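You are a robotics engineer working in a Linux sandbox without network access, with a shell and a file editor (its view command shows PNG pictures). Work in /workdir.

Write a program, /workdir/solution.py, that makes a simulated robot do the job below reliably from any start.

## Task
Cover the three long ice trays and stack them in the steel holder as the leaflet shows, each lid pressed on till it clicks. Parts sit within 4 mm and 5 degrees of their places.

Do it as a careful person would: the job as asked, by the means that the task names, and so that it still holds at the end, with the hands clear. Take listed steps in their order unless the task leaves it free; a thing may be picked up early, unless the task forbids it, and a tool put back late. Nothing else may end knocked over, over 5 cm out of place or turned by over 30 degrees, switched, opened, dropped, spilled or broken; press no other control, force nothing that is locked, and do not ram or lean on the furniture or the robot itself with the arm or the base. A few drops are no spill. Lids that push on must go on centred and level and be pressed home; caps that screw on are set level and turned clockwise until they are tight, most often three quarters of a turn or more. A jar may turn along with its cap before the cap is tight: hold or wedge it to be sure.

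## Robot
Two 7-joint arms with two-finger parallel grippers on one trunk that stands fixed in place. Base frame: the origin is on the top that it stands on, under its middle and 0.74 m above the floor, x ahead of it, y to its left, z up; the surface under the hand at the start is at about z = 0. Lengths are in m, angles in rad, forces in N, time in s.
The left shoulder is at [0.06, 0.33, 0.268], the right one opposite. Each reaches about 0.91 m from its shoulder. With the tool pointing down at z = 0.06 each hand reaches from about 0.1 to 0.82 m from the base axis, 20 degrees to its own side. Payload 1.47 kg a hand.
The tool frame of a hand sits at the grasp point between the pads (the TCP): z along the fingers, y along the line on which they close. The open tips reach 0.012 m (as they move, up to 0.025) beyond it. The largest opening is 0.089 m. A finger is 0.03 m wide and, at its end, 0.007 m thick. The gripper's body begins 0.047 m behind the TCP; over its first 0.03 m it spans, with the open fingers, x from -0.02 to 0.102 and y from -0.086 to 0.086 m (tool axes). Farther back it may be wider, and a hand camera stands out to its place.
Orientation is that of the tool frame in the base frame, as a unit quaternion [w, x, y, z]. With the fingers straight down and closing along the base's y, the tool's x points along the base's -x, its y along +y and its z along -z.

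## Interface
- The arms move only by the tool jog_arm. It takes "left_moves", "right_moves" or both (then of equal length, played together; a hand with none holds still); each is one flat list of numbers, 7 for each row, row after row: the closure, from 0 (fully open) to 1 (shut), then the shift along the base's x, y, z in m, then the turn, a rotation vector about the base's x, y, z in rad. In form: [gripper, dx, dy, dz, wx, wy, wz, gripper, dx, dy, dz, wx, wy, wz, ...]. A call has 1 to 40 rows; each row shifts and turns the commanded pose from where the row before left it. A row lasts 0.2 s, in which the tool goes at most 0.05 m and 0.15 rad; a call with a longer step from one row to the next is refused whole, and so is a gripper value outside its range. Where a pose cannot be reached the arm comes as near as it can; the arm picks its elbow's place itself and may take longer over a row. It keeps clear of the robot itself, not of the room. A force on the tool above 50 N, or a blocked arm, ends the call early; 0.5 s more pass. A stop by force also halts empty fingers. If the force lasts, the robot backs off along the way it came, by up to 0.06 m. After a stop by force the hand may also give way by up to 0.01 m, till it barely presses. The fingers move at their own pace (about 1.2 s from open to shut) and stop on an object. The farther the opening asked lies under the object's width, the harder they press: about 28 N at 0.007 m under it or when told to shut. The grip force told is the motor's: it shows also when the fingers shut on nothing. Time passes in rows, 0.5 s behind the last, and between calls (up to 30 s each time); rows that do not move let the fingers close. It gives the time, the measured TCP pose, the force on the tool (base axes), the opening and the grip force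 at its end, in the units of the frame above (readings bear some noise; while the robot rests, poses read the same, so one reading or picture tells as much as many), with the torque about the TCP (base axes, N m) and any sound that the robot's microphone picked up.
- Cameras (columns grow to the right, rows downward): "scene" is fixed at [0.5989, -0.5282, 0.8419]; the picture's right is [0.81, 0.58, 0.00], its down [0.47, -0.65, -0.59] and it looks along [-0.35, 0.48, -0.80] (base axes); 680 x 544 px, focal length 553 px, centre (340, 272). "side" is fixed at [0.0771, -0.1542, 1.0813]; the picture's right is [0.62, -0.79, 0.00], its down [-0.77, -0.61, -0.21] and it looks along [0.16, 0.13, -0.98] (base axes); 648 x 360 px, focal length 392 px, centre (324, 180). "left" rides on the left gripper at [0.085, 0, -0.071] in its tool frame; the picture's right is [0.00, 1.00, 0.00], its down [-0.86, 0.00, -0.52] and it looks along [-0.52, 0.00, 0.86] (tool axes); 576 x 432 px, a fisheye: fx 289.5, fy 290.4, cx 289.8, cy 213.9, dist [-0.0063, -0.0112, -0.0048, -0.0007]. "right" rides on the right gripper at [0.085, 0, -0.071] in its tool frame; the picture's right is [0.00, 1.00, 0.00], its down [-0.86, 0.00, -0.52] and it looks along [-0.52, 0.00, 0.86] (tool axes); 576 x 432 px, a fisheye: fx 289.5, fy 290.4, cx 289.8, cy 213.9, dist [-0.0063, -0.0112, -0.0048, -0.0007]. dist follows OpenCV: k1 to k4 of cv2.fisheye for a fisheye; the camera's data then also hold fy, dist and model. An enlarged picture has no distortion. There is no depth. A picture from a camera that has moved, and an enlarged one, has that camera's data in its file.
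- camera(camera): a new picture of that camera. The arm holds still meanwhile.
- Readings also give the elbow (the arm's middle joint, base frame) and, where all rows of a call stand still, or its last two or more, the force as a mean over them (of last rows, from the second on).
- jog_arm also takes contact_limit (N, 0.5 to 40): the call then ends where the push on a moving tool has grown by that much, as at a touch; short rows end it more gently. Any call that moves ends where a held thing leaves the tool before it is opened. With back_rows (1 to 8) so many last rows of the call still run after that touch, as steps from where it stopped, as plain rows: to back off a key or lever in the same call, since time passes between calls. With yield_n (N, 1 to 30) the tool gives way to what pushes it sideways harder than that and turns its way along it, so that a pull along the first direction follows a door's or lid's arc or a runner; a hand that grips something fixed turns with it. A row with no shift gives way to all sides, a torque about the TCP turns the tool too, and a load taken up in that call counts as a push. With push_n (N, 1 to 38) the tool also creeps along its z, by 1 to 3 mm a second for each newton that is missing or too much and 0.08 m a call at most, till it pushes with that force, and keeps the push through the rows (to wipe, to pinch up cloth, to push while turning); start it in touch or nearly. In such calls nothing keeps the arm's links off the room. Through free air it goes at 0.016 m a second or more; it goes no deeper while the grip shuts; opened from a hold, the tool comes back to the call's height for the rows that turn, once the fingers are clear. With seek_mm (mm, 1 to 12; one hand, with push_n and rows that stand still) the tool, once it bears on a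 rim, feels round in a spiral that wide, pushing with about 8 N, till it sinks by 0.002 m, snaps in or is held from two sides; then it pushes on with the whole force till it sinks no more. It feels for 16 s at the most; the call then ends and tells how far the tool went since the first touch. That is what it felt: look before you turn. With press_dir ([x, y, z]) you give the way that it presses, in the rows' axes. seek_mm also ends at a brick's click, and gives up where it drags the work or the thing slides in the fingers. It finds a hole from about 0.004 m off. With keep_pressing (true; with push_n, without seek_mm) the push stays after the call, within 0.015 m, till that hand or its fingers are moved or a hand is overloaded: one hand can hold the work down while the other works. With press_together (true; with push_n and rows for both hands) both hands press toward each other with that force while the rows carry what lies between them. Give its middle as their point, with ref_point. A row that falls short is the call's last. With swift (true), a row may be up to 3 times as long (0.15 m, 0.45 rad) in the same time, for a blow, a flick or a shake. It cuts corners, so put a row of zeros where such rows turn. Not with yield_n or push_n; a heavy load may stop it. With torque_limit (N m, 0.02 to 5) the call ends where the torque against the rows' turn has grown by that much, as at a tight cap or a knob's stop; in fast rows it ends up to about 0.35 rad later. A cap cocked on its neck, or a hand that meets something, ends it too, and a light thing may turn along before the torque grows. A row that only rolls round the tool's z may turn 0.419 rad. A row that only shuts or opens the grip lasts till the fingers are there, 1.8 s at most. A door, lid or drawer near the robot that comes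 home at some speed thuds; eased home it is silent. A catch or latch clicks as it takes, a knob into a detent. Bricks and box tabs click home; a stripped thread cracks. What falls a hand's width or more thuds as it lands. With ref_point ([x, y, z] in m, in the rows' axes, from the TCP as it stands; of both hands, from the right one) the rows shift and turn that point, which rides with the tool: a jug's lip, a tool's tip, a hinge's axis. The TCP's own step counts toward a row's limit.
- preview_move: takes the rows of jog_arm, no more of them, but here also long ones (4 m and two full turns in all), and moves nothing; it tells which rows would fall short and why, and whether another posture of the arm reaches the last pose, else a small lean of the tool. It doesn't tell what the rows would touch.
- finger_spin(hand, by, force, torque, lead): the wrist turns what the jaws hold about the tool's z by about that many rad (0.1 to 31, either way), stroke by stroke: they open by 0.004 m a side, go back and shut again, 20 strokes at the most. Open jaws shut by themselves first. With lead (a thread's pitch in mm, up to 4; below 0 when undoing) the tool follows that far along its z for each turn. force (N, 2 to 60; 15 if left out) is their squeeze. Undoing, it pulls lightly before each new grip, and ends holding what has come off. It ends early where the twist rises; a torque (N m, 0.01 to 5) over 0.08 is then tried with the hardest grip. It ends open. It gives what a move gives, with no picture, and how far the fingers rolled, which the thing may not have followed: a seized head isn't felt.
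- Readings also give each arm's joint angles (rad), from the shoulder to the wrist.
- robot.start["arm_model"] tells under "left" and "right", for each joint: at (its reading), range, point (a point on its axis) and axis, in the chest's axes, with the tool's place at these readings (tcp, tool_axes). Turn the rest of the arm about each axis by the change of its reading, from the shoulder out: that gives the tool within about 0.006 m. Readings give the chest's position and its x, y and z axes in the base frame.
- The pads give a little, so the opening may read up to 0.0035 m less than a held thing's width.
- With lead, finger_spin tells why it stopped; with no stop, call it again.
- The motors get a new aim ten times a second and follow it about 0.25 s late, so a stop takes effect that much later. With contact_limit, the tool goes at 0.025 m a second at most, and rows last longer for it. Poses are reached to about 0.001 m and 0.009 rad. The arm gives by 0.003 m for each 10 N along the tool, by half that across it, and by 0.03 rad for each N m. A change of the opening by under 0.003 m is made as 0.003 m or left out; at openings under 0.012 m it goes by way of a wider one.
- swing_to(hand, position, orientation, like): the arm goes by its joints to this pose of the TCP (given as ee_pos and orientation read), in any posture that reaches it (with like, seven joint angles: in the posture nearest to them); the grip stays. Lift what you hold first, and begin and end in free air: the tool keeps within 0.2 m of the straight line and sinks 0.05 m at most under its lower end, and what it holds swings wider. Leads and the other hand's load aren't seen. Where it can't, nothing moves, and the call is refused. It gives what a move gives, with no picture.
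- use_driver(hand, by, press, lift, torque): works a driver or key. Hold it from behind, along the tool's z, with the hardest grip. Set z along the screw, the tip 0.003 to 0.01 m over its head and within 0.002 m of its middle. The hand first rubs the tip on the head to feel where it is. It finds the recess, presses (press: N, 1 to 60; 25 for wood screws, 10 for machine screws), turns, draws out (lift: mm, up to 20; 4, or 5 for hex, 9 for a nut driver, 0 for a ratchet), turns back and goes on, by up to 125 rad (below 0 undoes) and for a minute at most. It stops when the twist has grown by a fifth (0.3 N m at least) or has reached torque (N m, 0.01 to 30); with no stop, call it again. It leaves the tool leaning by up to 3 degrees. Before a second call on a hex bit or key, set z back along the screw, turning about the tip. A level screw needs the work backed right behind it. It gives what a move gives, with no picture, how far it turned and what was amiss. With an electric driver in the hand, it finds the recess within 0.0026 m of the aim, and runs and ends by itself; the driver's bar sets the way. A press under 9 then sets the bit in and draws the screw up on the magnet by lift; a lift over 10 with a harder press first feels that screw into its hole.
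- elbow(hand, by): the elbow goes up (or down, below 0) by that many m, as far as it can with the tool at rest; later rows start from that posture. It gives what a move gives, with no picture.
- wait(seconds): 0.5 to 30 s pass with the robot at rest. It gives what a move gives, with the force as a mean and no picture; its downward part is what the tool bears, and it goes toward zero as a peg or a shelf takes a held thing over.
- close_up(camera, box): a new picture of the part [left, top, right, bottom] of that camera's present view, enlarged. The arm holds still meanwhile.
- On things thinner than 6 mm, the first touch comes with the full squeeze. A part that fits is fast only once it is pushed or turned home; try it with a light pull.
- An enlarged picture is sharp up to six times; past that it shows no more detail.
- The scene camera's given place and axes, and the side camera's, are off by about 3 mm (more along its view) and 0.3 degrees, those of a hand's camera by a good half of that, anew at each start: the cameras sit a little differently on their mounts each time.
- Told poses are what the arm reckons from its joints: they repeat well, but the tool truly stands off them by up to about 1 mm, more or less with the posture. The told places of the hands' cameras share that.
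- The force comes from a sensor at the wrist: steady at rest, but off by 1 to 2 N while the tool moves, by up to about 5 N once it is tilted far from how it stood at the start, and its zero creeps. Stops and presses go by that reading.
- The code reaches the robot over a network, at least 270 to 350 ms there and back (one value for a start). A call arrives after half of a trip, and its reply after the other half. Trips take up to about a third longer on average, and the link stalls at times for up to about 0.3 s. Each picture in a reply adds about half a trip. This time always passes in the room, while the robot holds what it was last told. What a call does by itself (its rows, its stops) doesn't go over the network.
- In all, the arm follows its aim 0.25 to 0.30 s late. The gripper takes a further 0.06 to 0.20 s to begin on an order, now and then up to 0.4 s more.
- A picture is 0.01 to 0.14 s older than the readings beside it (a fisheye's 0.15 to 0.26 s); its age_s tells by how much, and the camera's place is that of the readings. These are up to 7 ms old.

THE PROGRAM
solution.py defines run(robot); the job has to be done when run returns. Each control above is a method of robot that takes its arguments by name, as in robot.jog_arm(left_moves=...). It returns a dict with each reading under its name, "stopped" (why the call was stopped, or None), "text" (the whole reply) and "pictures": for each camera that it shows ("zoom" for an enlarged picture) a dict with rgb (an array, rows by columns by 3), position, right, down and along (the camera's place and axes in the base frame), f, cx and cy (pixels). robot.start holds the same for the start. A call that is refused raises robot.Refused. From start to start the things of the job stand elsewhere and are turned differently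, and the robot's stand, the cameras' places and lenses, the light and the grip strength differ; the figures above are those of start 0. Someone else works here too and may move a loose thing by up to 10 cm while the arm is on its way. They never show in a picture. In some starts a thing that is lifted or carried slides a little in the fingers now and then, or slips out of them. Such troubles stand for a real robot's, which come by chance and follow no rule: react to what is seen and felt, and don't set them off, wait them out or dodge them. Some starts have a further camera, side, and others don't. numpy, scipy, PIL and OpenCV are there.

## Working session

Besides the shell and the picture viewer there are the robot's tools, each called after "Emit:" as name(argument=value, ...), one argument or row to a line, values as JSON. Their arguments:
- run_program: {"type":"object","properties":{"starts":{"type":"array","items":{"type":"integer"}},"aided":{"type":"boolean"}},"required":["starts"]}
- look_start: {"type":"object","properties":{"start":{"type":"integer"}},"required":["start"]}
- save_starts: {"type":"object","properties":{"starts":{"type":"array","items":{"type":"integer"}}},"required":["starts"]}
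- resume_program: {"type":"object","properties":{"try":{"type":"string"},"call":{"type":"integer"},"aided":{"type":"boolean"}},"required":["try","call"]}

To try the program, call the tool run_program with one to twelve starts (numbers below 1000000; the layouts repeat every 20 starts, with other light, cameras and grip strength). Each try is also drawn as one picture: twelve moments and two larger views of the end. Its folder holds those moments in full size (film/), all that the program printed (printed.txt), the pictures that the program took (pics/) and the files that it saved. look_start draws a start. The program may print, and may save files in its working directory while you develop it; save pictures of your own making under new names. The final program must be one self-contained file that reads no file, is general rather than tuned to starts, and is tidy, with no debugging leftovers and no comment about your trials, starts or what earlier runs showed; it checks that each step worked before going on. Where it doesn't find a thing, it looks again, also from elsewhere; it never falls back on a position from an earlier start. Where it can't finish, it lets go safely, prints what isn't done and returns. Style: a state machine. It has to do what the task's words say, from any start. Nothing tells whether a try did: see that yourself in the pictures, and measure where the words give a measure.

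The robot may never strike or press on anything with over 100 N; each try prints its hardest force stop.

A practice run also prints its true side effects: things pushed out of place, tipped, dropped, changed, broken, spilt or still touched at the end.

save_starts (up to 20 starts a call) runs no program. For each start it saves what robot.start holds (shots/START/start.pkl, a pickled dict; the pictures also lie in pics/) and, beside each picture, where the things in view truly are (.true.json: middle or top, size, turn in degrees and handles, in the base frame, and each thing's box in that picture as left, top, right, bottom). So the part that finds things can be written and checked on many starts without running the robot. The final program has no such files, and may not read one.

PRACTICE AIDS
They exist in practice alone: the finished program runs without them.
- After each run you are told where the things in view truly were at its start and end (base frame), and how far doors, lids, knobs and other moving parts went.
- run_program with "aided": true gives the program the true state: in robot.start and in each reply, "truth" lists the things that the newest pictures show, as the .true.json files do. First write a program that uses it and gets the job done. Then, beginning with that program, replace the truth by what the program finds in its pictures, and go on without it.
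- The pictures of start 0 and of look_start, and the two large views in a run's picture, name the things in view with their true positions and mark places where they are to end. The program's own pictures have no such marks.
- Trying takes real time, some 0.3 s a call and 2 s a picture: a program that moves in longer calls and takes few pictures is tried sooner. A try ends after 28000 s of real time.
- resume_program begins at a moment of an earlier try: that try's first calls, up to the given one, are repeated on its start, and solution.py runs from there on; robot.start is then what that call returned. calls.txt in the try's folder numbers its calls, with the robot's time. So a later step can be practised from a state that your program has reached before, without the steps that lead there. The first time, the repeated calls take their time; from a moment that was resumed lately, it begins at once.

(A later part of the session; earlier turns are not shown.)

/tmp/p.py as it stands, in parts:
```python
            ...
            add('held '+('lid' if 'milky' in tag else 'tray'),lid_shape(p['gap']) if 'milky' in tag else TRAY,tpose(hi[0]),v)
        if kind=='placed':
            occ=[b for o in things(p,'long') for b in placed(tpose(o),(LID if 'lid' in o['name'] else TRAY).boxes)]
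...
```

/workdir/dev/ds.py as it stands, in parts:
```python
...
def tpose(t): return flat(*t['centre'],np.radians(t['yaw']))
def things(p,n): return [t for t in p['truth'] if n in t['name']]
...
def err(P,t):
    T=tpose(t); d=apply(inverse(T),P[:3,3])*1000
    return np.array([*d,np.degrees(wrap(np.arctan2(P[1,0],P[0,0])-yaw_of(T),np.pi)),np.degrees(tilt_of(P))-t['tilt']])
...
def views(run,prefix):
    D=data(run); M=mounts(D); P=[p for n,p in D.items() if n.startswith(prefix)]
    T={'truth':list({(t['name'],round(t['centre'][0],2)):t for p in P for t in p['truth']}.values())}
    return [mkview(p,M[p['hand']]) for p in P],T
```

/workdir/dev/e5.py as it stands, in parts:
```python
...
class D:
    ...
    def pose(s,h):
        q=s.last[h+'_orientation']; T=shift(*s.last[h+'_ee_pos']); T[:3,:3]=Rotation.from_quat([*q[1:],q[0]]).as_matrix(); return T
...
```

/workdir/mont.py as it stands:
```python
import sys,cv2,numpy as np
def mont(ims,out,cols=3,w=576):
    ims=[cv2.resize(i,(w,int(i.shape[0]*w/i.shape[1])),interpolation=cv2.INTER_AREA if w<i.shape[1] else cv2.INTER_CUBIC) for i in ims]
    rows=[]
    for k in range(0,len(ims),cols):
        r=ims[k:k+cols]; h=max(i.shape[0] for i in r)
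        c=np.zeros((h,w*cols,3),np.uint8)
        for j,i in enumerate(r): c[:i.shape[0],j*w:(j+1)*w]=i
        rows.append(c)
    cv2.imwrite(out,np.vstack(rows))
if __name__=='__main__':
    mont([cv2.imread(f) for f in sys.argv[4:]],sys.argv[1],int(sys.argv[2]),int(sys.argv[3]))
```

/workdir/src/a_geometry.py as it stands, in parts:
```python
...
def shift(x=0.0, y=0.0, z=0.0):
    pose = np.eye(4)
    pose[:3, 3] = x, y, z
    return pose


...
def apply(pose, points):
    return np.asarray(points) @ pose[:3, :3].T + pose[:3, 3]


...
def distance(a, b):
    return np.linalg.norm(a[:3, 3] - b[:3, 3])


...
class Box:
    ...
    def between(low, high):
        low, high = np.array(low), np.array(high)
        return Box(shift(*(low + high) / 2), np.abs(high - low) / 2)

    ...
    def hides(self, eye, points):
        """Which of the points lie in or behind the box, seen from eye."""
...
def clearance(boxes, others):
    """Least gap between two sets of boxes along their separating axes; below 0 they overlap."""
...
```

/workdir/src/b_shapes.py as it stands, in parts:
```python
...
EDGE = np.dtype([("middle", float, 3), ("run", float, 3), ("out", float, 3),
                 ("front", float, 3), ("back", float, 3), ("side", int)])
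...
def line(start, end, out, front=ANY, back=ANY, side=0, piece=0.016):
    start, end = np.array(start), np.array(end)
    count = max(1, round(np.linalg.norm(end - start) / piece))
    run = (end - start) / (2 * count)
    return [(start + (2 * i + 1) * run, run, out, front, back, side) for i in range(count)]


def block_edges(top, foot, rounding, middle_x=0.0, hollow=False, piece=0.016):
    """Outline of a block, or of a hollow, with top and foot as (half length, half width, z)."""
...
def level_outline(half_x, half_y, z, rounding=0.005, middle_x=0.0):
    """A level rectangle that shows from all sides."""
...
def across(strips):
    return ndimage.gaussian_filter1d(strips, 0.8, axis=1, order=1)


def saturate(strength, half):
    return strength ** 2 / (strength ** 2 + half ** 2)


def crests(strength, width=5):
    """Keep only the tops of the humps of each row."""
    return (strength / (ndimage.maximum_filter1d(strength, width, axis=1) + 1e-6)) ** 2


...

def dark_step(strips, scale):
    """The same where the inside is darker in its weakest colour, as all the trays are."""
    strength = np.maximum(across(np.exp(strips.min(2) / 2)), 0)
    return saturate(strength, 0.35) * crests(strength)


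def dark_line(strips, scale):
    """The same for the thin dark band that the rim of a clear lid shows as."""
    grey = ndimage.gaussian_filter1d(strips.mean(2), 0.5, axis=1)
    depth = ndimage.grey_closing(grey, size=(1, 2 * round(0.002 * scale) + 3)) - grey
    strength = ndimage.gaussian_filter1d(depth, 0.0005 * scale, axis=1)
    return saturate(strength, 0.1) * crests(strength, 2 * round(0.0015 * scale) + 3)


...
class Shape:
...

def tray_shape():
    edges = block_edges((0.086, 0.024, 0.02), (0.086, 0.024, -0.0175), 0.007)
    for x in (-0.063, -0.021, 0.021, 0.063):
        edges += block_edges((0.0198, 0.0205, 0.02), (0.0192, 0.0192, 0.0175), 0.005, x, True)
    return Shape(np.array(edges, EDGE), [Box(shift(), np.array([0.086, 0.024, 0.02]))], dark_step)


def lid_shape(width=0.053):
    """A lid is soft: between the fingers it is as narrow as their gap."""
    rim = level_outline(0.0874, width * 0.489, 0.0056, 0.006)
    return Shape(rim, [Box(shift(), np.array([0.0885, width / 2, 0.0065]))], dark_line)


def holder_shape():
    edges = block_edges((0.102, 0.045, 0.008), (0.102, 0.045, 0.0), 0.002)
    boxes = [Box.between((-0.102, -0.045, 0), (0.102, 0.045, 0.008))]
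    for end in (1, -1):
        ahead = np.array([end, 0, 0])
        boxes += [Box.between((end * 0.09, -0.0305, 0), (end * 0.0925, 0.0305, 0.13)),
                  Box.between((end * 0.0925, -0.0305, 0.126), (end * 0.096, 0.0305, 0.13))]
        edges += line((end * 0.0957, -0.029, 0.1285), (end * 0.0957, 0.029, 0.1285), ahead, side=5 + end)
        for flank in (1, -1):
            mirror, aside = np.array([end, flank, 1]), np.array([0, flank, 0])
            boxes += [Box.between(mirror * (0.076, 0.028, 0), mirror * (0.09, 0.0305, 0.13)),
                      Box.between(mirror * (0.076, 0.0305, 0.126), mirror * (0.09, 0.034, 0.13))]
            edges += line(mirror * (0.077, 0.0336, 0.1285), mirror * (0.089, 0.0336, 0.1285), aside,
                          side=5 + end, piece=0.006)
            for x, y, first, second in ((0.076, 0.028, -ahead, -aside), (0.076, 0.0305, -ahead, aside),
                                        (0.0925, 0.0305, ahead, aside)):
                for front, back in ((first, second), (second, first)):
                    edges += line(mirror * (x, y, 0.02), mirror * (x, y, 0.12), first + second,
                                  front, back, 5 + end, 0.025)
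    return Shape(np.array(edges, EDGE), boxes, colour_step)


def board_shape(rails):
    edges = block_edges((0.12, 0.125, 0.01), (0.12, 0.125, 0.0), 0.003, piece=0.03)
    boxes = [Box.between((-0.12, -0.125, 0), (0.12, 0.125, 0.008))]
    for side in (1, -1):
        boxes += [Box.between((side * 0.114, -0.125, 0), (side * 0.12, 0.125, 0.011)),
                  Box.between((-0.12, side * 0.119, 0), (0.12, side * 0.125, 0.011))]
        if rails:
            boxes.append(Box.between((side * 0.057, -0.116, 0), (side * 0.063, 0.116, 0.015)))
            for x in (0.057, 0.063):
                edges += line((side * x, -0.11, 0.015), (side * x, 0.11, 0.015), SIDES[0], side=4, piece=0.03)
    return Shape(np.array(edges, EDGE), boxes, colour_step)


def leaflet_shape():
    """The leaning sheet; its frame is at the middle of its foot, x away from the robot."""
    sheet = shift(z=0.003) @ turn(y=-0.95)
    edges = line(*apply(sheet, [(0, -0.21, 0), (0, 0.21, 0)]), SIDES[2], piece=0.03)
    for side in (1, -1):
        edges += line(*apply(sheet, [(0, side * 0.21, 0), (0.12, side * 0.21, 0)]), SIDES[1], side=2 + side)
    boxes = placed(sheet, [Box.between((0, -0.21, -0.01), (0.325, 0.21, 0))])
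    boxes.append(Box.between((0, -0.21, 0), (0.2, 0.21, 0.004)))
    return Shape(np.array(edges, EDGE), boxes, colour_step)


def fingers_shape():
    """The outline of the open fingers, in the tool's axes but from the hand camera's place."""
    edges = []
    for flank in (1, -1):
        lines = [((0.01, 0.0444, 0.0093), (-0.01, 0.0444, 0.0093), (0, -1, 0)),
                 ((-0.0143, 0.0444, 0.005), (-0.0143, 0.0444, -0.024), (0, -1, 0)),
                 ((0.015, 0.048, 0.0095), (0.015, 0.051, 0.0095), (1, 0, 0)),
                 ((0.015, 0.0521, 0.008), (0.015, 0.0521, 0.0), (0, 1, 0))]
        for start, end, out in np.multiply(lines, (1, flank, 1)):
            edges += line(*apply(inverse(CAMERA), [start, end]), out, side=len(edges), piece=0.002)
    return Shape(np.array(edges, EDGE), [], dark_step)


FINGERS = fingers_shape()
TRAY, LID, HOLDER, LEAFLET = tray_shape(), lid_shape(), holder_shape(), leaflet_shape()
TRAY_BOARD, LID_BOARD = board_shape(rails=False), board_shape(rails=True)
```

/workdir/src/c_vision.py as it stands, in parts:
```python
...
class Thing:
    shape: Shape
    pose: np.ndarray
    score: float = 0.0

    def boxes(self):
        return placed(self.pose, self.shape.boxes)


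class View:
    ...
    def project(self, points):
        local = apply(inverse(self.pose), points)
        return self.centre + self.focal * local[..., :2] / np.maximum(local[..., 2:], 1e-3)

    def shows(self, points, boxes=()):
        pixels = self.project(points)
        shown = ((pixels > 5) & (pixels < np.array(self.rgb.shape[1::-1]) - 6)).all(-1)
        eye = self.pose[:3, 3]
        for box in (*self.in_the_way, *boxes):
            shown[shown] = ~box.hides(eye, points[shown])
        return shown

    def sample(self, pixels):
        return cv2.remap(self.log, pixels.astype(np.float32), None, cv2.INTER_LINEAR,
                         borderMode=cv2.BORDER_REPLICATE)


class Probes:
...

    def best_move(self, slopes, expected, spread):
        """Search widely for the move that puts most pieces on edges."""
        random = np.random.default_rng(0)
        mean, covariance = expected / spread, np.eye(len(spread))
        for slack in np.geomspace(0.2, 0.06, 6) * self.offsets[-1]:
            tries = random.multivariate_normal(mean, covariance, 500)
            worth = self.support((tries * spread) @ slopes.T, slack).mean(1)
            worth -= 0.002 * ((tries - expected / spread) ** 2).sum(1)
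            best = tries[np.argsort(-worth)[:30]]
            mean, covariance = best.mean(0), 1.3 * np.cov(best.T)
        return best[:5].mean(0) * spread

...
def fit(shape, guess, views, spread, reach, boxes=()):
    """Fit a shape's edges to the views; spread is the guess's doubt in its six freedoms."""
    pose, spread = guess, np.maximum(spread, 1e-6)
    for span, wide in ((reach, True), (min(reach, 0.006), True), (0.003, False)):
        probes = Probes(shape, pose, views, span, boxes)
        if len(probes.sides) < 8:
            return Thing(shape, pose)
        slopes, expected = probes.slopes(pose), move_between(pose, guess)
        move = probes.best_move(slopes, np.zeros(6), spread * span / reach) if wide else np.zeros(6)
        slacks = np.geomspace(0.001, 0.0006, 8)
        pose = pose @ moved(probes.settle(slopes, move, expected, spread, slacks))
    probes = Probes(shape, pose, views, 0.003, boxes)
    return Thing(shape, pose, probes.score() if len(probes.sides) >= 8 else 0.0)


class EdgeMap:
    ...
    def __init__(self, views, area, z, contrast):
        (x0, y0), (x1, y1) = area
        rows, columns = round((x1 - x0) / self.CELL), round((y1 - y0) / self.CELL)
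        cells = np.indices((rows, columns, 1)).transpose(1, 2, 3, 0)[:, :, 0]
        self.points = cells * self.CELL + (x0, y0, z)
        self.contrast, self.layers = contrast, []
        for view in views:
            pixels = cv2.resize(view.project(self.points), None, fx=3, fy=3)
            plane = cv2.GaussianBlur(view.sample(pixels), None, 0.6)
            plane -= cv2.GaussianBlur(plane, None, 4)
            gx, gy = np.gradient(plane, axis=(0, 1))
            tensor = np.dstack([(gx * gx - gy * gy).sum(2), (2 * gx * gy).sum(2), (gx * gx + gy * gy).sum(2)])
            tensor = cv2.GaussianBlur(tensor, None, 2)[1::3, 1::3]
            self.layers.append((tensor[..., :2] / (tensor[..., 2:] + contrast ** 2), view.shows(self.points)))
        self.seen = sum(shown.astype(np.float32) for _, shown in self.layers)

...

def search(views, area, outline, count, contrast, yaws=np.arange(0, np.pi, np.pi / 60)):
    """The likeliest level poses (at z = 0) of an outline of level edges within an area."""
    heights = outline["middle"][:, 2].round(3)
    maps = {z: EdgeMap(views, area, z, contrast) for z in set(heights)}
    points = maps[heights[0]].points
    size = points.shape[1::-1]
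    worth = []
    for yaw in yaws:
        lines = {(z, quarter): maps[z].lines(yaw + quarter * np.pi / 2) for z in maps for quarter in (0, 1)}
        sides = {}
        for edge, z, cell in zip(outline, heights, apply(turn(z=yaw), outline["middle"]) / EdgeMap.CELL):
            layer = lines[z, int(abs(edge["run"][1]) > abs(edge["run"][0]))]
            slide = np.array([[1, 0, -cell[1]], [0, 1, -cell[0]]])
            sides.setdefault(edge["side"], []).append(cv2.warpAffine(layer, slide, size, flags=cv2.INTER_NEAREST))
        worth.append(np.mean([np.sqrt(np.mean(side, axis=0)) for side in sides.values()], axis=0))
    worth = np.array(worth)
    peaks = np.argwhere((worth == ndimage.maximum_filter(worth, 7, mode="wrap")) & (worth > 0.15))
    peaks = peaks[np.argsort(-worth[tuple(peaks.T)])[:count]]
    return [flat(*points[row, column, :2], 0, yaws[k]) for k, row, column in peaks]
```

```bash
cd /workdir && python3 - <<'E'
s=open('src/b_shapes.py').read()
a=s.index('def tray_shape'); b=s.index('def board_shape')
s=s[:a]+'''def tray_shape():
    edges = block_edges((0.086, 0.0234, 0.02), (0.086, 0.0234, -0.0175), 0.007)
    for x in CELLS:
        cell = block_edges((0.0198, 0.0207, 0.02), (0.0192, 0.0196, 0.0175), 0.005, x, hollow=True)
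        edges += [(*edge[:-1], 4 + edge[-1] % 2) for edge in cell]
    return Shape(np.array(edges, EDGE), [Box(shift(), np.array([0.086, 0.024, 0.02]))], dark_step)


def lid_shape(width=0.053):
    """A lid is soft: between the fingers it is as narrow as their gap."""
    inset = np.interp(width, [0.031, 0.053], [0.0014, 0.0006])
    rim = level_outline(0.0873, width / 2 - inset, 0.0056, 0.006)
    rim["middle"][rim["side"] % 2 == 0, 2] = 0.007
    return Shape(rim, [Box(shift(), np.array([0.0885, width / 2, 0.0065]))], dark_line)


def holder_shape():
    edges = block_edges((0.102, 0.045, 0.008), (0.102, 0.045, 0.0), 0.002)
    boxes = [Box.between((-0.102, -0.045, 0), (0.102, 0.045, 0.008))]
    for end in (1, -1):
        ahead = np.array([end, 0, 0])
        boxes += [Box.between((end * 0.09, -0.0305, 0), (end * 0.0925, 0.0305, 0.126)),
                  Box.between((end * 0.0925, -0.0305, 0.126), (end * 0.096, 0.0305, 0.13))]
        for x in (0.0937, 0.0962):
            edges += line((end * x, -0.029, 0.13), (end * x, 0.029, 0.13), ahead, side=5 + end)
        for flank in (1, -1):
            mirror, aside = np.array([end, flank, 1]), np.array([0, flank, 0])
            boxes += [Box.between(mirror * (0.076, 0.028, 0), mirror * (0.09, 0.0305, 0.126)),
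                      Box.between(mirror * (0.076, 0.0305, 0.126), mirror * (0.09, 0.034, 0.13))]
            for y in (0.0317, 0.0342):
                edges += line(mirror * (0.077, y, 0.13), mirror * (0.089, y, 0.13), aside, side=5, piece=0.006)
            for x, y, first, second in ((0.076, 0.028, -ahead, -aside), (0.076, 0.0305, -ahead, aside),
                                        (0.0925, 0.0305, ahead, aside)):
                for front, back in ((first, second), (second, first)):
                    edges += line(mirror * (x, y, 0.02), mirror * (x, y, 0.12), first + second,
                                  front, back, 5, 0.025)
    return Shape(np.array(edges, EDGE), boxes, colour_step)


'''+s[b:]
s=s.replace('def tray_shape','CELLS = (-0.063, -0.021, 0.021, 0.063)\n\n\ndef tray_shape')
a=s.index('def leaflet_shape'); b=s.index('def fingers_shape')
s=s[:a]+s[b:]
s=s.replace('''FINGERS = fingers_shape()
TRAY, LID, HOLDER, LEAFLET = tray_shape(), lid_shape(), holder_shape(), leaflet_shape()''','TRAY, LID, HOLDER, FINGERS = tray_shape(), lid_shape(), holder_shape(), fingers_shape()')
open('src/b_shapes.py','w').write(s)
s=open('src/c_vision.py').read()
s=s.replace('''        mean, covariance = expected / spread, np.eye(len(spread))
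''','''        weights = np.bincount(self.sides)[self.sides] ** -0.5
        mean, covariance = np.zeros(6), np.eye(6)
''').replace('''slack).mean(1)
            worth -= 0.002 * ((tries - expected / spread) ** 2).sum(1)''','''slack) @ weights / weights.sum()
            worth -= 0.002 * (tries ** 2).sum(1)''').replace('def best_move(self, slopes, expected, spread)','def best_move(self, slopes, spread)').replace('probes.best_move(slopes, np.zeros(6), ','probes.best_move(slopes, ')
s=s.replace('''    score: float = 0.0
''','''    score: float = 0.0
    name: str = ""
''')
s+='''

LEVEL = np.array([0.005, 0.005, 0.0005, 0, 0, 0.04])
LOOSE = np.array([0.005, 0.005, 0.004, 0.1, 0.06, 0.04])
HUES = {"black tray": 0.0, "red tray": 1.0, "teal tray": -0.6}


def best_apart(things, count, taken=()):
    """The best fits that overlap neither one another nor the boxes that are taken."""
    kept = []
    for thing in sorted(things, key=lambda each: -each.score):
        core = Box(thing.pose, thing.shape.half - (0.005, 0.005, 0.003))
        if len(kept) < count and clearance([core], [*taken, *boxes_of(kept)]) > 0:
            kept.append(thing)
    return kept


def boxes_of(things):
    return [box for thing in things for box in thing.boxes()]


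def find_holder(views, area, shape):
    outline = np.concatenate([level_outline(0.102, 0.045, 0.006), shape.edges[shape.edges["middle"][:, 2] > 0.129]])
    fits = [fit(shape, guess, views, LEVEL, 0.012) for guess in search(views, area, outline, 4, 0.03)]
    return best_apart(fits, 1)


def find_boards(views, area, boxes):
    guesses = search(views, area, level_outline(0.118, 0.123, 0.008), 6, 0.03, np.arange(0.8, 2.35, 0.05))
    boards = []
    for shape in (LID_BOARD, TRAY_BOARD):
        fits = [fit(shape, guess, views, LEVEL, 0.012, boxes) for guess in guesses
                if all(distance(guess, board.pose) > 0.22 for board in boards)]
        boards += best_apart(fits, 1)
    return boards


def find_trays(views, area, z, boxes):
    outline = np.concatenate([level_outline(0.0205, 0.0215, z + 0.019, middle_x=x) for x in CELLS])
    trays = [fit(TRAY, guess @ shift(z=z), views, LOOSE, 0.012, boxes)
             for guess in search(views, area, outline, 12, 0.1)]
    for tray in trays:
        hue = hue_of(tray, views, boxes)
        tray.name = min(HUES, key=lambda name: abs(HUES[name] - hue))
    return trays


def hue_of(tray, views, boxes):
    """How much redder than grey a tray's rim is."""
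    rim = apply(tray.pose, level_outline(0.0845, 0.0222, 0.0195)["middle"])
    colours = np.concatenate([view.sample(view.project(rim)[None])[0, view.shows(rim, boxes)] for view in views])
    return np.median(colours @ (1, -0.5, -0.5)) if len(colours) else 0.0


def find_lids(views, area, z, boxes):
    lids = [fit(LID, guess @ shift(z=z), views, LOOSE, 0.014, boxes)
            for guess in search(views, area, level_outline(0.087, 0.026, z + 0.005), 20, 0.04)]
    for lid in lids:
        lid.name = "lid"
    return lids
'''
open('src/c_vision.py','w').write(s)
E
python3 /tmp/h.py | grep -v "H over"
cat > /tmp/g.py <<'E'
import sys; sys.path.insert(0,'/workdir/dev')
from ds import *
def near(ts,P): return min(ts,key=lambda t:distance(tpose(t),P))
def show(F,ts): return [(round(f.score,2).item(),int(np.linalg.norm(err(f.pose,near(ts,f.pose))[:2]))) for f in F]
for run in [f'010_start{s}' for s in range(30,38)]+[f'009_start{s}' for s in range(20,30)]:
    V,T=views(run,'survey'); t0=time.time()
    A=((0.05,-0.62),(0.62,0.62))
    H=find_holder(V,((0.05,-.35),(.6,.35)),HOLDER); hb=boxes_of(H)
    TR=best_apart(find_trays(V,A,0.028,hb),4,hb)
    L=best_apart(find_lids(V,A,0.02,hb+boxes_of(TR[:3])),4,hb+boxes_of(TR[:3]))
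    B=find_boards(V,A,hb+boxes_of(TR[:3]))
    print(run[-2:],*show(H,things(T,'holder')),'T',*show(TR,things(T,'ice tray')),[(near(things(T,'ice tray'),f.pose)['name'][5],round(float(hue_of(f,V,hb)),2)) for f in TR[:3]],'L',*show(L,things(T,'milky')),'B',*show(B,things(T,'board')),round(time.time()-t0))
E
python3 /tmp/g.py
```

```text
H holder m 15 mean [ 0.1  -0.38  0.08 -0.1   0.  ] sd [0.74 1.63 0.17 0.47 0.  ] max [1.37 4.61 0.38 0.9  0.  ] score [0.52 0.53 0.61] false [0.17 0.29 0.3 ]
H holder t 23 mean [-0.08 -0.01 -0.08  0.17  0.  ] sd [0.43 0.8  0.09 0.33 0.  ] max [0.88 2.56 0.23 0.64 0.  ] score [0.4  0.42 0.44] false [0.12 0.37 0.45]
H placed m 15 mean [ 0.4   0.03 -0.17 -0.08  0.  ] sd [1.27 0.59 0.25 0.28 0.  ] max [3.28 1.57 0.76 0.4  0.  ] score [0.66 0.71 0.76] false [0.14 0.25 0.45]
H placed t 23 mean [ 0.05 -0.11 -0.33  0.05  0.  ] sd [1.12 0.54 0.27 0.34 0.  ] max [3.   0.99 0.89 0.53 0.  ] score [0.51 0.57 0.81] false [0.16 0.34 0.38]
held lid 15 mean [ 0.32  0.01 -0.71 -0.08  0.51] sd [0.46 0.52 0.56 0.18 0.48] max [1.05 1.26 1.44 0.41 1.32] score [0.41 0.42 0.8 ] false [0.26 0.48 0.69]
held tray 23 mean [-0.86  0.   -1.23  0.15  0.75] sd [0.65 0.42 1.12 0.32 0.6 ] max [2.31 1.07 3.46 1.14 1.9 ] score [0.64 0.67 0.72] false [0.15 0.28 0.41]
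look lid 18 mean [ 1.01  0.21 -0.51 -0.02  1.14] sd [0.8  0.81 0.46 0.4  0.5 ] max [2.05 1.65 1.36 1.   2.16] score [0.44 0.47 0.59] false [0.21 0.49 0.57]
look tray 30 mean [-0.16 -0.22 -0.05  0.02  0.48] sd [0.58 0.7  0.34 0.35 0.34] max [1.26 2.98 0.84 0.51 1.69] score [0.37 0.49 0.59] false [0.17 0.59 0.77]
over lid 15 mean [-0.07 -0.05 -1.01  0.01  0.48] sd [2.13 0.6  0.72 0.11 0.78] max [7.86 1.15 2.33 0.23 1.91] score [0.53 0.63 0.74] false [0.13 0.27 0.29]
over tray 23 mean [-0.64  0.23 -1.26  0.07  0.79] sd [0.73 0.54 0.79 0.26 0.68] max [2.2  1.5  3.11 0.59 2.17] score [0.67 0.69 0.74] false [0.09 0.19 0.59]
placed lid 15 mean [-0.15 -0.13 -0.25  0.04  1.21] sd [4.4  0.64 0.73 0.23 0.6 ] max [7.28 1.87 1.55 0.62 2.21] score [0.43 0.55 0.72] false [0.31 0.55 0.6 ]
placed tray 23 mean [ 0.34 -0.11  0.18  0.01  0.95] sd [0.6  0.67 0.51 0.28 0.39] max [1.69 1.24 1.28 0.49 1.61] score [0.38 0.4  0.44] false [0.2  0.72 0.83]
pre lid 18 mean [ 0.31 -0.02 -1.59  0.08  1.  ] sd [0.45 0.57 0.58 0.25 0.58] max [1.38 1.3  2.57 0.42 2.6 ] score [0.55 0.69 0.77] false [0.25 0.67 0.78]
pre tray 30 mean [ 0.16 -0.23  0.12  0.02  0.73] sd [0.57 0.45 0.48 0.36 0.43] max [1.34 1.2  1.1  0.53 1.74] score [0.4  0.58 0.75] false [0.14 0.38 0.63]
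30 (0.66, 0) T (0.59, 1) (0.43, 1) (0.38, 1) [('r', 1.24), ('b', -0.04), ('t', -1.0)] L (0.84, 1) (0.72, 1) (0.61, 0) (0.38, 95) B (0.81, 1) (0.79, 0) 37
31 (0.68, 0) T (0.66, 1) (0.43, 0) (0.42, 1) [('r', 1.27), ('b', -0.07), ('t', -1.02)] L (0.92, 0) (0.72, 0) (0.69, 0) B (0.83, 1) (0.67, 4) 38
32 (0.62, 0) T (0.58, 1) (0.46, 1) (0.38, 0) [('r', 1.27), ('b', -0.13), ('t', -1.08)] L (0.87, 2) (0.83, 0) (0.74, 0) (0.39, 117) B (0.8, 1) (0.77, 1) 37
33 (0.66, 0) T (0.48, 0) (0.47, 0) (0.4, 1) [('t', -0.92), ('r', 1.25), ('b', -0.08)] L (0.85, 1) (0.74, 0) (0.67, 0) (0.42, 261) B (0.72, 3) (0.78, 2) 36
34 (0.73, 1) T (0.54, 0) (0.44, 0) (0.41, 0) [('r', 1.26), ('b', -0.05), ('t', -0.99)] L (0.85, 1) (0.84, 1) (0.7, 1) (0.32, 90) B (0.79, 0) (0.76, 3) 36
35 (0.61, 0) T (0.56, 0) (0.41, 0) (0.38, 0) [('r', 1.26), ('b', -0.11), ('t', -1.01)] L (0.83, 1) (0.76, 0) (0.67, 0) (0.36, 221) B (0.83, 0) (0.78, 2) 36
36 (0.68, 2) T (0.5, 0) (0.41, 1) (0.39, 0) [('r', 1.32), ('b', -0.03), ('t', -0.99)] L (0.82, 2) (0.8, 2) (0.76, 1) (0.36, 78) B (0.84, 2) (0.82, 2) 38
37 (0.67, 0) T (0.68, 0) (0.43, 1) (0.37, 1) [('r', 1.23), ('b', -0.11), ('t', -1.09)] L (0.77, 0) (0.75, 0) (0.65, 1) (0.5, 95) B (0.74, 0) (0.73, 1) 39
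20 (0.7, 0) T (0.58, 1) (0.44, 0) (0.38, 0) [('r', 1.25), ('b', -0.1), ('t', -0.8)] L (0.88, 1) (0.71, 0) (0.59, 0) B (0.83, 3) (0.66, 3) 9
21 (0.76, 0) T (0.45, 2) (0.39, 43) (0.38, 0) [('b', -0.08), ('t', -0.7), ('r', 1.21)] L (0.84, 0) (0.47, 0) (0.45, 96) (0.35, 25) B (0.74, 3) (0.87, 2) 9
22 (0.54, 0) T (0.51, 0) (0.42, 1) (0.42, 2) [('r', 1.29), ('b', -0.1), ('t', -0.85)] L (0.79, 0) (0.7, 1) (0.53, 1) B (0.83, 3) (0.78, 0) 9
23 (0.55, 0) T (0.44, 0) (0.44, 3) (0.39, 1) [('r', 1.32), ('t', -0.78), ('b', -0.04)] L (0.8, 0) (0.72, 0) (0.47, 1) (0.23, 120) B (0.81, 4) (0.71, 3) 9
24 (0.69, 0) T (0.54, 1) (0.38, 0) (0.33, 1) [('r', 1.41), ('b', -0.07), ('t', -0.86)] L (0.55, 1) (0.49, 33) (0.39, 96) (0.19, 30) B (0.83, 3) (0.78, 0) 9
25 (0.66, 0) T (0.65, 0) (0.55, 0) (0.55, 0) [('r', 1.2), ('t', -0.8), ('b', -0.11)] L (0.6, 1) (0.56, 0) (0.53, 1) B (0.83, 4) (0.72, 3) 9
26 (0.72, 0) T (0.39, 0) (0.34, 0) (0.33, 0) [('r', 1.32), ('t', -0.75), ('b', -0.03)] L (0.62, 1) (0.6, 0) (0.52, 1) B (0.84, 1) (0.79, 3) 9
27 (0.64, 3) T (0.47, 1) (0.44, 1) (0.42, 0) [('r', 1.23), ('b', -0.18), ('t', -0.84)] L (0.8, 1) (0.72, 1) (0.65, 1) B (0.84, 3) (0.73, 4) 9
28 (0.72, 0) T (0.49, 1) (0.36, 1) (0.29, 1) [('r', 1.37), ('b', 0.07), ('t', -0.65)] L (0.72, 0) (0.62, 0) (0.55, 0) (0.33, 190) B (0.87, 0) (0.77, 4) 9
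29 (0.64, 2) T (0.59, 0) (0.4, 0) (0.4, 1) [('r', 1.24), ('b', -0.08), ('t', -0.75)] L (0.82, 1) (0.63, 1) (0.59, 67) B (0.88, 2) (0.77, 3) 10
```

```bash
cd /workdir && python3 - <<'E'
s=open('src/b_shapes.py').read()
a=s.index('def dark_step'); b=s.index('def dark_line')
s=s[:a]+'''def dark_step(strips, scale):
    """The same where the inside is darker in some colour, as the trays and the fingers are."""
    strength = np.linalg.norm(np.maximum(across(np.exp(strips / 2)), 0), axis=2)
    return saturate(strength, 0.3) * crests(strength)


'''+s[b:]
open('src/b_shapes.py','w').write(s)
s=open('src/c_vision.py').read()
a=s.index('        self.contrast, self.layers'); b=s.index('def search')
s=s[:a]+'''        self.seen, self.layers = np.zeros((rows, columns), np.float32), []
        for view in views:
            shown = view.shows(self.points)
            if shown.sum() < 100:
                continue
            window = ndimage.find_objects(shown.astype(int))[0]
            pixels = cv2.resize(view.project(self.points[window]), None, fx=3, fy=3)
            plane = cv2.GaussianBlur(view.sample(pixels), None, 0.6)
            plane -= cv2.GaussianBlur(plane, None, 4)
            gx, gy = np.gradient(plane, axis=(0, 1))
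            tensor = np.dstack([(gx * gx - gy * gy).sum(2), (2 * gx * gy).sum(2), (gx * gx + gy * gy).sum(2)])
            tensor = cv2.GaussianBlur(tensor, None, 2)[1::3, 1::3] * shown[window][..., None]
            self.layers.append((window, *np.moveaxis(tensor[..., :2] / (tensor[..., 2:] + contrast ** 2), 2, 0)))
            self.seen += shown

    def lines(self, heading):
        total = np.zeros_like(self.seen)
        cosine, sine = np.float32([np.cos(2 * heading), np.sin(2 * heading)])
        for window, straight, slanted in self.layers:
            match = np.maximum(-cosine * straight - sine * slanted, 0)
            total[window] += match * match * match
        return total / np.maximum(self.seen, 1)


'''+s[b:]
s=s.replace('''{"black tray": 0.0, "red tray": 1.0, "teal tray": -0.6}''','''{"black tray": -0.05, "red tray": 1.2, "teal tray": -0.8}''')
s=s.replace('''        eye = self.pose[:3, 3]
        for box in (*self.in_the_way, *boxes):
            shown[shown] = ~box.hides(eye, points[shown])''','''        for box in (*self.in_the_way, *boxes):
            if shown.any():
                shown[shown] = ~box.hides(self.pose[:3, 3], points[shown])''')
open('src/c_vision.py','w').write(s)
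E
sed -i "s/        if kind=='placed':/        if kind in('pre','look') and 'milky' not in tag: add(kind,TRAY,tpose(things(p,tag[:-1])[0]),v)\n        if kind=='placed':/; s/if 'milky' in tag: print.*/pass/" /tmp/p.py; python3 /tmp/p.py | grep -v "held lid"; python3 /tmp/h.py | grep tray; sed -i "s/range(30,38)/range(30,33)/; s/range(20,30)/(21,24,26,28)/" /tmp/g.py; python3 /tmp/g.py
```

```text
H v -76.0 30.5 218 [(-5.0, 0.42), (-2.8, 0.56), (0.0, 0.55)]
H x -93.7 130.0 152 [(-5.0, 0.35), (-3.2, 0.29), (0.8, 0.53), (2.4, 0.39)]
H x -96.2 130.0 152 [(-4.9, 0.29), (-0.8, 0.5), (0.8, 0.41)]
H x 93.7 130.0 152 [(-4.9, 0.37), (-3.5, 0.29), (-2.5, 0.26), (0.0, 0.38), (2.4, 0.28)]
H x 96.2 130.0 152 [(-5.0, 0.28), (-2.4, 0.38), (-1.0, 0.15), (0.0, 0.28)]
H y 31.7 130.0 304 [(-5.0, 0.29), (-3.9, 0.33), (0.0, 0.4), (1.5, 0.25), (2.5, 0.3)]
H y 34.2 130.0 304 [(-5.0, 0.26), (-2.5, 0.39), (0.0, 0.3)]
H y 45.0 8.0 760 [(-2.5, 0.28), (0.0, 0.48), (3.1, 0.38)]
held tray x -1.2 20.0 34 [(-0.8, 0.52), (0.9, 0.54)]
held tray x -40.2 17.5 34 [(-4.9, 0.21), (-0.4, 0.51)]
held tray x -43.2 20.0 34 [(-0.2, 0.65), (1.1, 0.43)]
held tray x 1.8 17.5 34 [(-0.2, 0.54)]
held tray x 40.8 20.0 34 [(-1.9, 0.42), (0.2, 0.52)]
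held tray x 43.8 17.5 34 [(0.0, 0.52)]
held tray x 82.2 17.5 34 [(-3.4, 0.27), (-0.1, 0.39), (0.6, 0.32), (3.2, 0.2)]
held tray x 86.0 20.0 34 [(-2.6, 0.45), (0.0, 0.48)]
held tray y 19.6 17.5 226 [(-4.0, 0.16), (-3.0, 0.17), (1.1, 0.47)]
held tray y 23.4 20.0 145 [(-3.9, 0.38), (-0.4, 0.37)]
look x -1.8 17.5 60 [(-2.0, 0.42), (0.0, 0.58)]
look x -40.2 17.5 60 [(0.0, 0.51)]
look x -43.2 20.0 60 [(-1.6, 0.47), (0.4, 0.48)]
look x -82.2 17.5 60 [(0.0, 0.48)]
look x -86.0 20.0 60 [(-1.6, 0.51), (0.0, 0.48), (5.0, 0.27)]
look x 1.8 17.5 60 [(-0.4, 0.45), (3.8, 0.32)]
look x 40.2 17.5 60 [(0.0, 0.45), (2.2, 0.27)]
look x 43.8 17.5 60 [(-2.4, 0.35), (-0.4, 0.52)]
look x 82.2 17.5 60 [(-3.1, 0.23), (0.2, 0.47)]
look x 86.0 20.0 60 [(-2.8, 0.43), (0.0, 0.42)]
look y 19.6 17.5 480 [(-3.8, 0.35), (0.4, 0.51), (3.2, 0.23)]
look y 23.4 -17.5 20 [(-2.5, 0.31), (2.6, 0.27), (4.4, 0.27), (5.0, 0.27)]
look y 23.4 20.0 580 [(-3.2, 0.4), (0.4, 0.37)]
pre x -1.2 20.0 58 [(-1.0, 0.41), (0.0, 0.35)]
pre x -40.2 17.5 60 [(0.0, 0.4)]
pre x -43.2 20.0 60 [(-0.8, 0.47), (0.4, 0.35)]
pre x -82.2 17.5 59 [(0.0, 0.39)]
pre x -86.0 20.0 58 [(-1.4, 0.53)]
pre x 1.8 17.5 60 [(0.6, 0.42)]
pre x 40.2 17.5 60 [(-2.6, 0.28), (-1.5, 0.3), (0.0, 0.4)]
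pre x 43.8 17.5 60 [(0.4, 0.38), (4.2, 0.26)]
pre x 82.2 17.5 60 [(-3.6, 0.22), (-2.6, 0.21), (-0.5, 0.32), (0.2, 0.36), (1.8, 0.18), (3.0, 0.21)]
pre x 86.0 20.0 60 [(-2.4, 0.27), (0.5, 0.32)]
pre y 19.6 17.5 478 [(-4.1, 0.28), (0.2, 0.39), (4.0, 0.2)]
pre y 23.4 -17.5 20 [(-0.9, 0.27), (2.1, 0.24), (4.4, 0.19)]
pre y 23.4 20.0 574 [(-3.2, 0.34), (0.5, 0.34)]
held tray 23 mean [-1.22  0.03 -1.8   0.12  0.82] sd [0.94 0.41 1.18 0.26 0.68] max [3.31 1.16 3.57 0.85 1.76] score [0.68 0.71 0.77] false [0.2  0.32 0.46]
look tray 30 mean [-0.15 -0.2  -0.02  0.03  0.48] sd [0.58 0.7  0.33 0.35 0.34] max [1.24 2.97 0.78 0.52 1.73] score [0.41 0.55 0.66] false [0.2  0.64 0.79]
over tray 23 mean [-0.67  0.23 -1.42  0.07  0.77] sd [0.7  0.59 0.8  0.25 0.55] max [2.27 1.5  3.45 0.61 1.72] score [0.61 0.71 0.76] false [0.12 0.23 0.6 ]
placed tray 23 mean [ 0.37 -0.11  0.17  0.01  0.97] sd [0.6  0.67 0.52 0.28 0.4 ] max [1.68 1.23 1.31 0.5  1.62] score [0.43 0.45 0.5 ] false [0.23 0.74 0.88]
pre tray 30 mean [ 0.18 -0.24  0.18  0.03  0.68] sd [0.59 0.47 0.46 0.36 0.38] max [1.37 1.19 1.17 0.55 1.47] score [0.41 0.68 0.78] false [0.18 0.45 0.8 ]
30 (0.66, 0) T (0.65, 1) (0.58, 2) (0.54, 2) [('r', 1.24), ('t', -1.0), ('b', -0.05)] L (0.84, 1) (0.72, 1) (0.61, 0) (0.38, 95) B (0.81, 1) (0.79, 0) 14
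31 (0.68, 0) T (0.72, 1) (0.63, 1) (0.52, 1) [('r', 1.27), ('b', -0.06), ('t', -1.07)] L (0.92, 0) (0.72, 0) (0.7, 0) B (0.83, 1) (0.67, 4) 13
32 (0.62, 0) T (0.66, 1) (0.55, 1) (0.43, 0) [('r', 1.27), ('b', -0.13), ('t', -1.09)] L (0.87, 1) (0.83, 0) (0.74, 0) (0.39, 117) B (0.8, 1) (0.77, 1) 13
21 (0.76, 0) T (0.65, 2) (0.6, 43) (0.41, 0) [('b', -0.08), ('t', -0.79), ('r', 1.22)] L (0.84, 0) (0.47, 0) (0.45, 96) (0.35, 25) B (0.74, 3) (0.87, 2) 5
24 (0.69, 0) T (0.6, 1) (0.54, 2) (0.41, 0) [('r', 1.4), ('t', -0.66), ('b', -0.07)] L (0.55, 1) (0.49, 33) (0.4, 96) (0.19, 30) B (0.83, 3) (0.78, 0) 6
26 (0.71, 1) T (0.56, 3) (0.55, 1) (0.42, 0) [('t', -0.81), ('b', -0.03), ('r', 1.32)] L (0.62, 1) (0.6, 0) (0.52, 1) B (0.84, 1) (0.76, 2) 5
28 (0.73, 0) T (0.56, 1) (0.51, 4) (0.4, 1) [('r', 1.37), ('t', -0.55), ('b', 0.07)] L (0.72, 0) (0.62, 0) (0.55, 0) (0.33, 190) B (0.87, 0) (0.77, 4) 6
```

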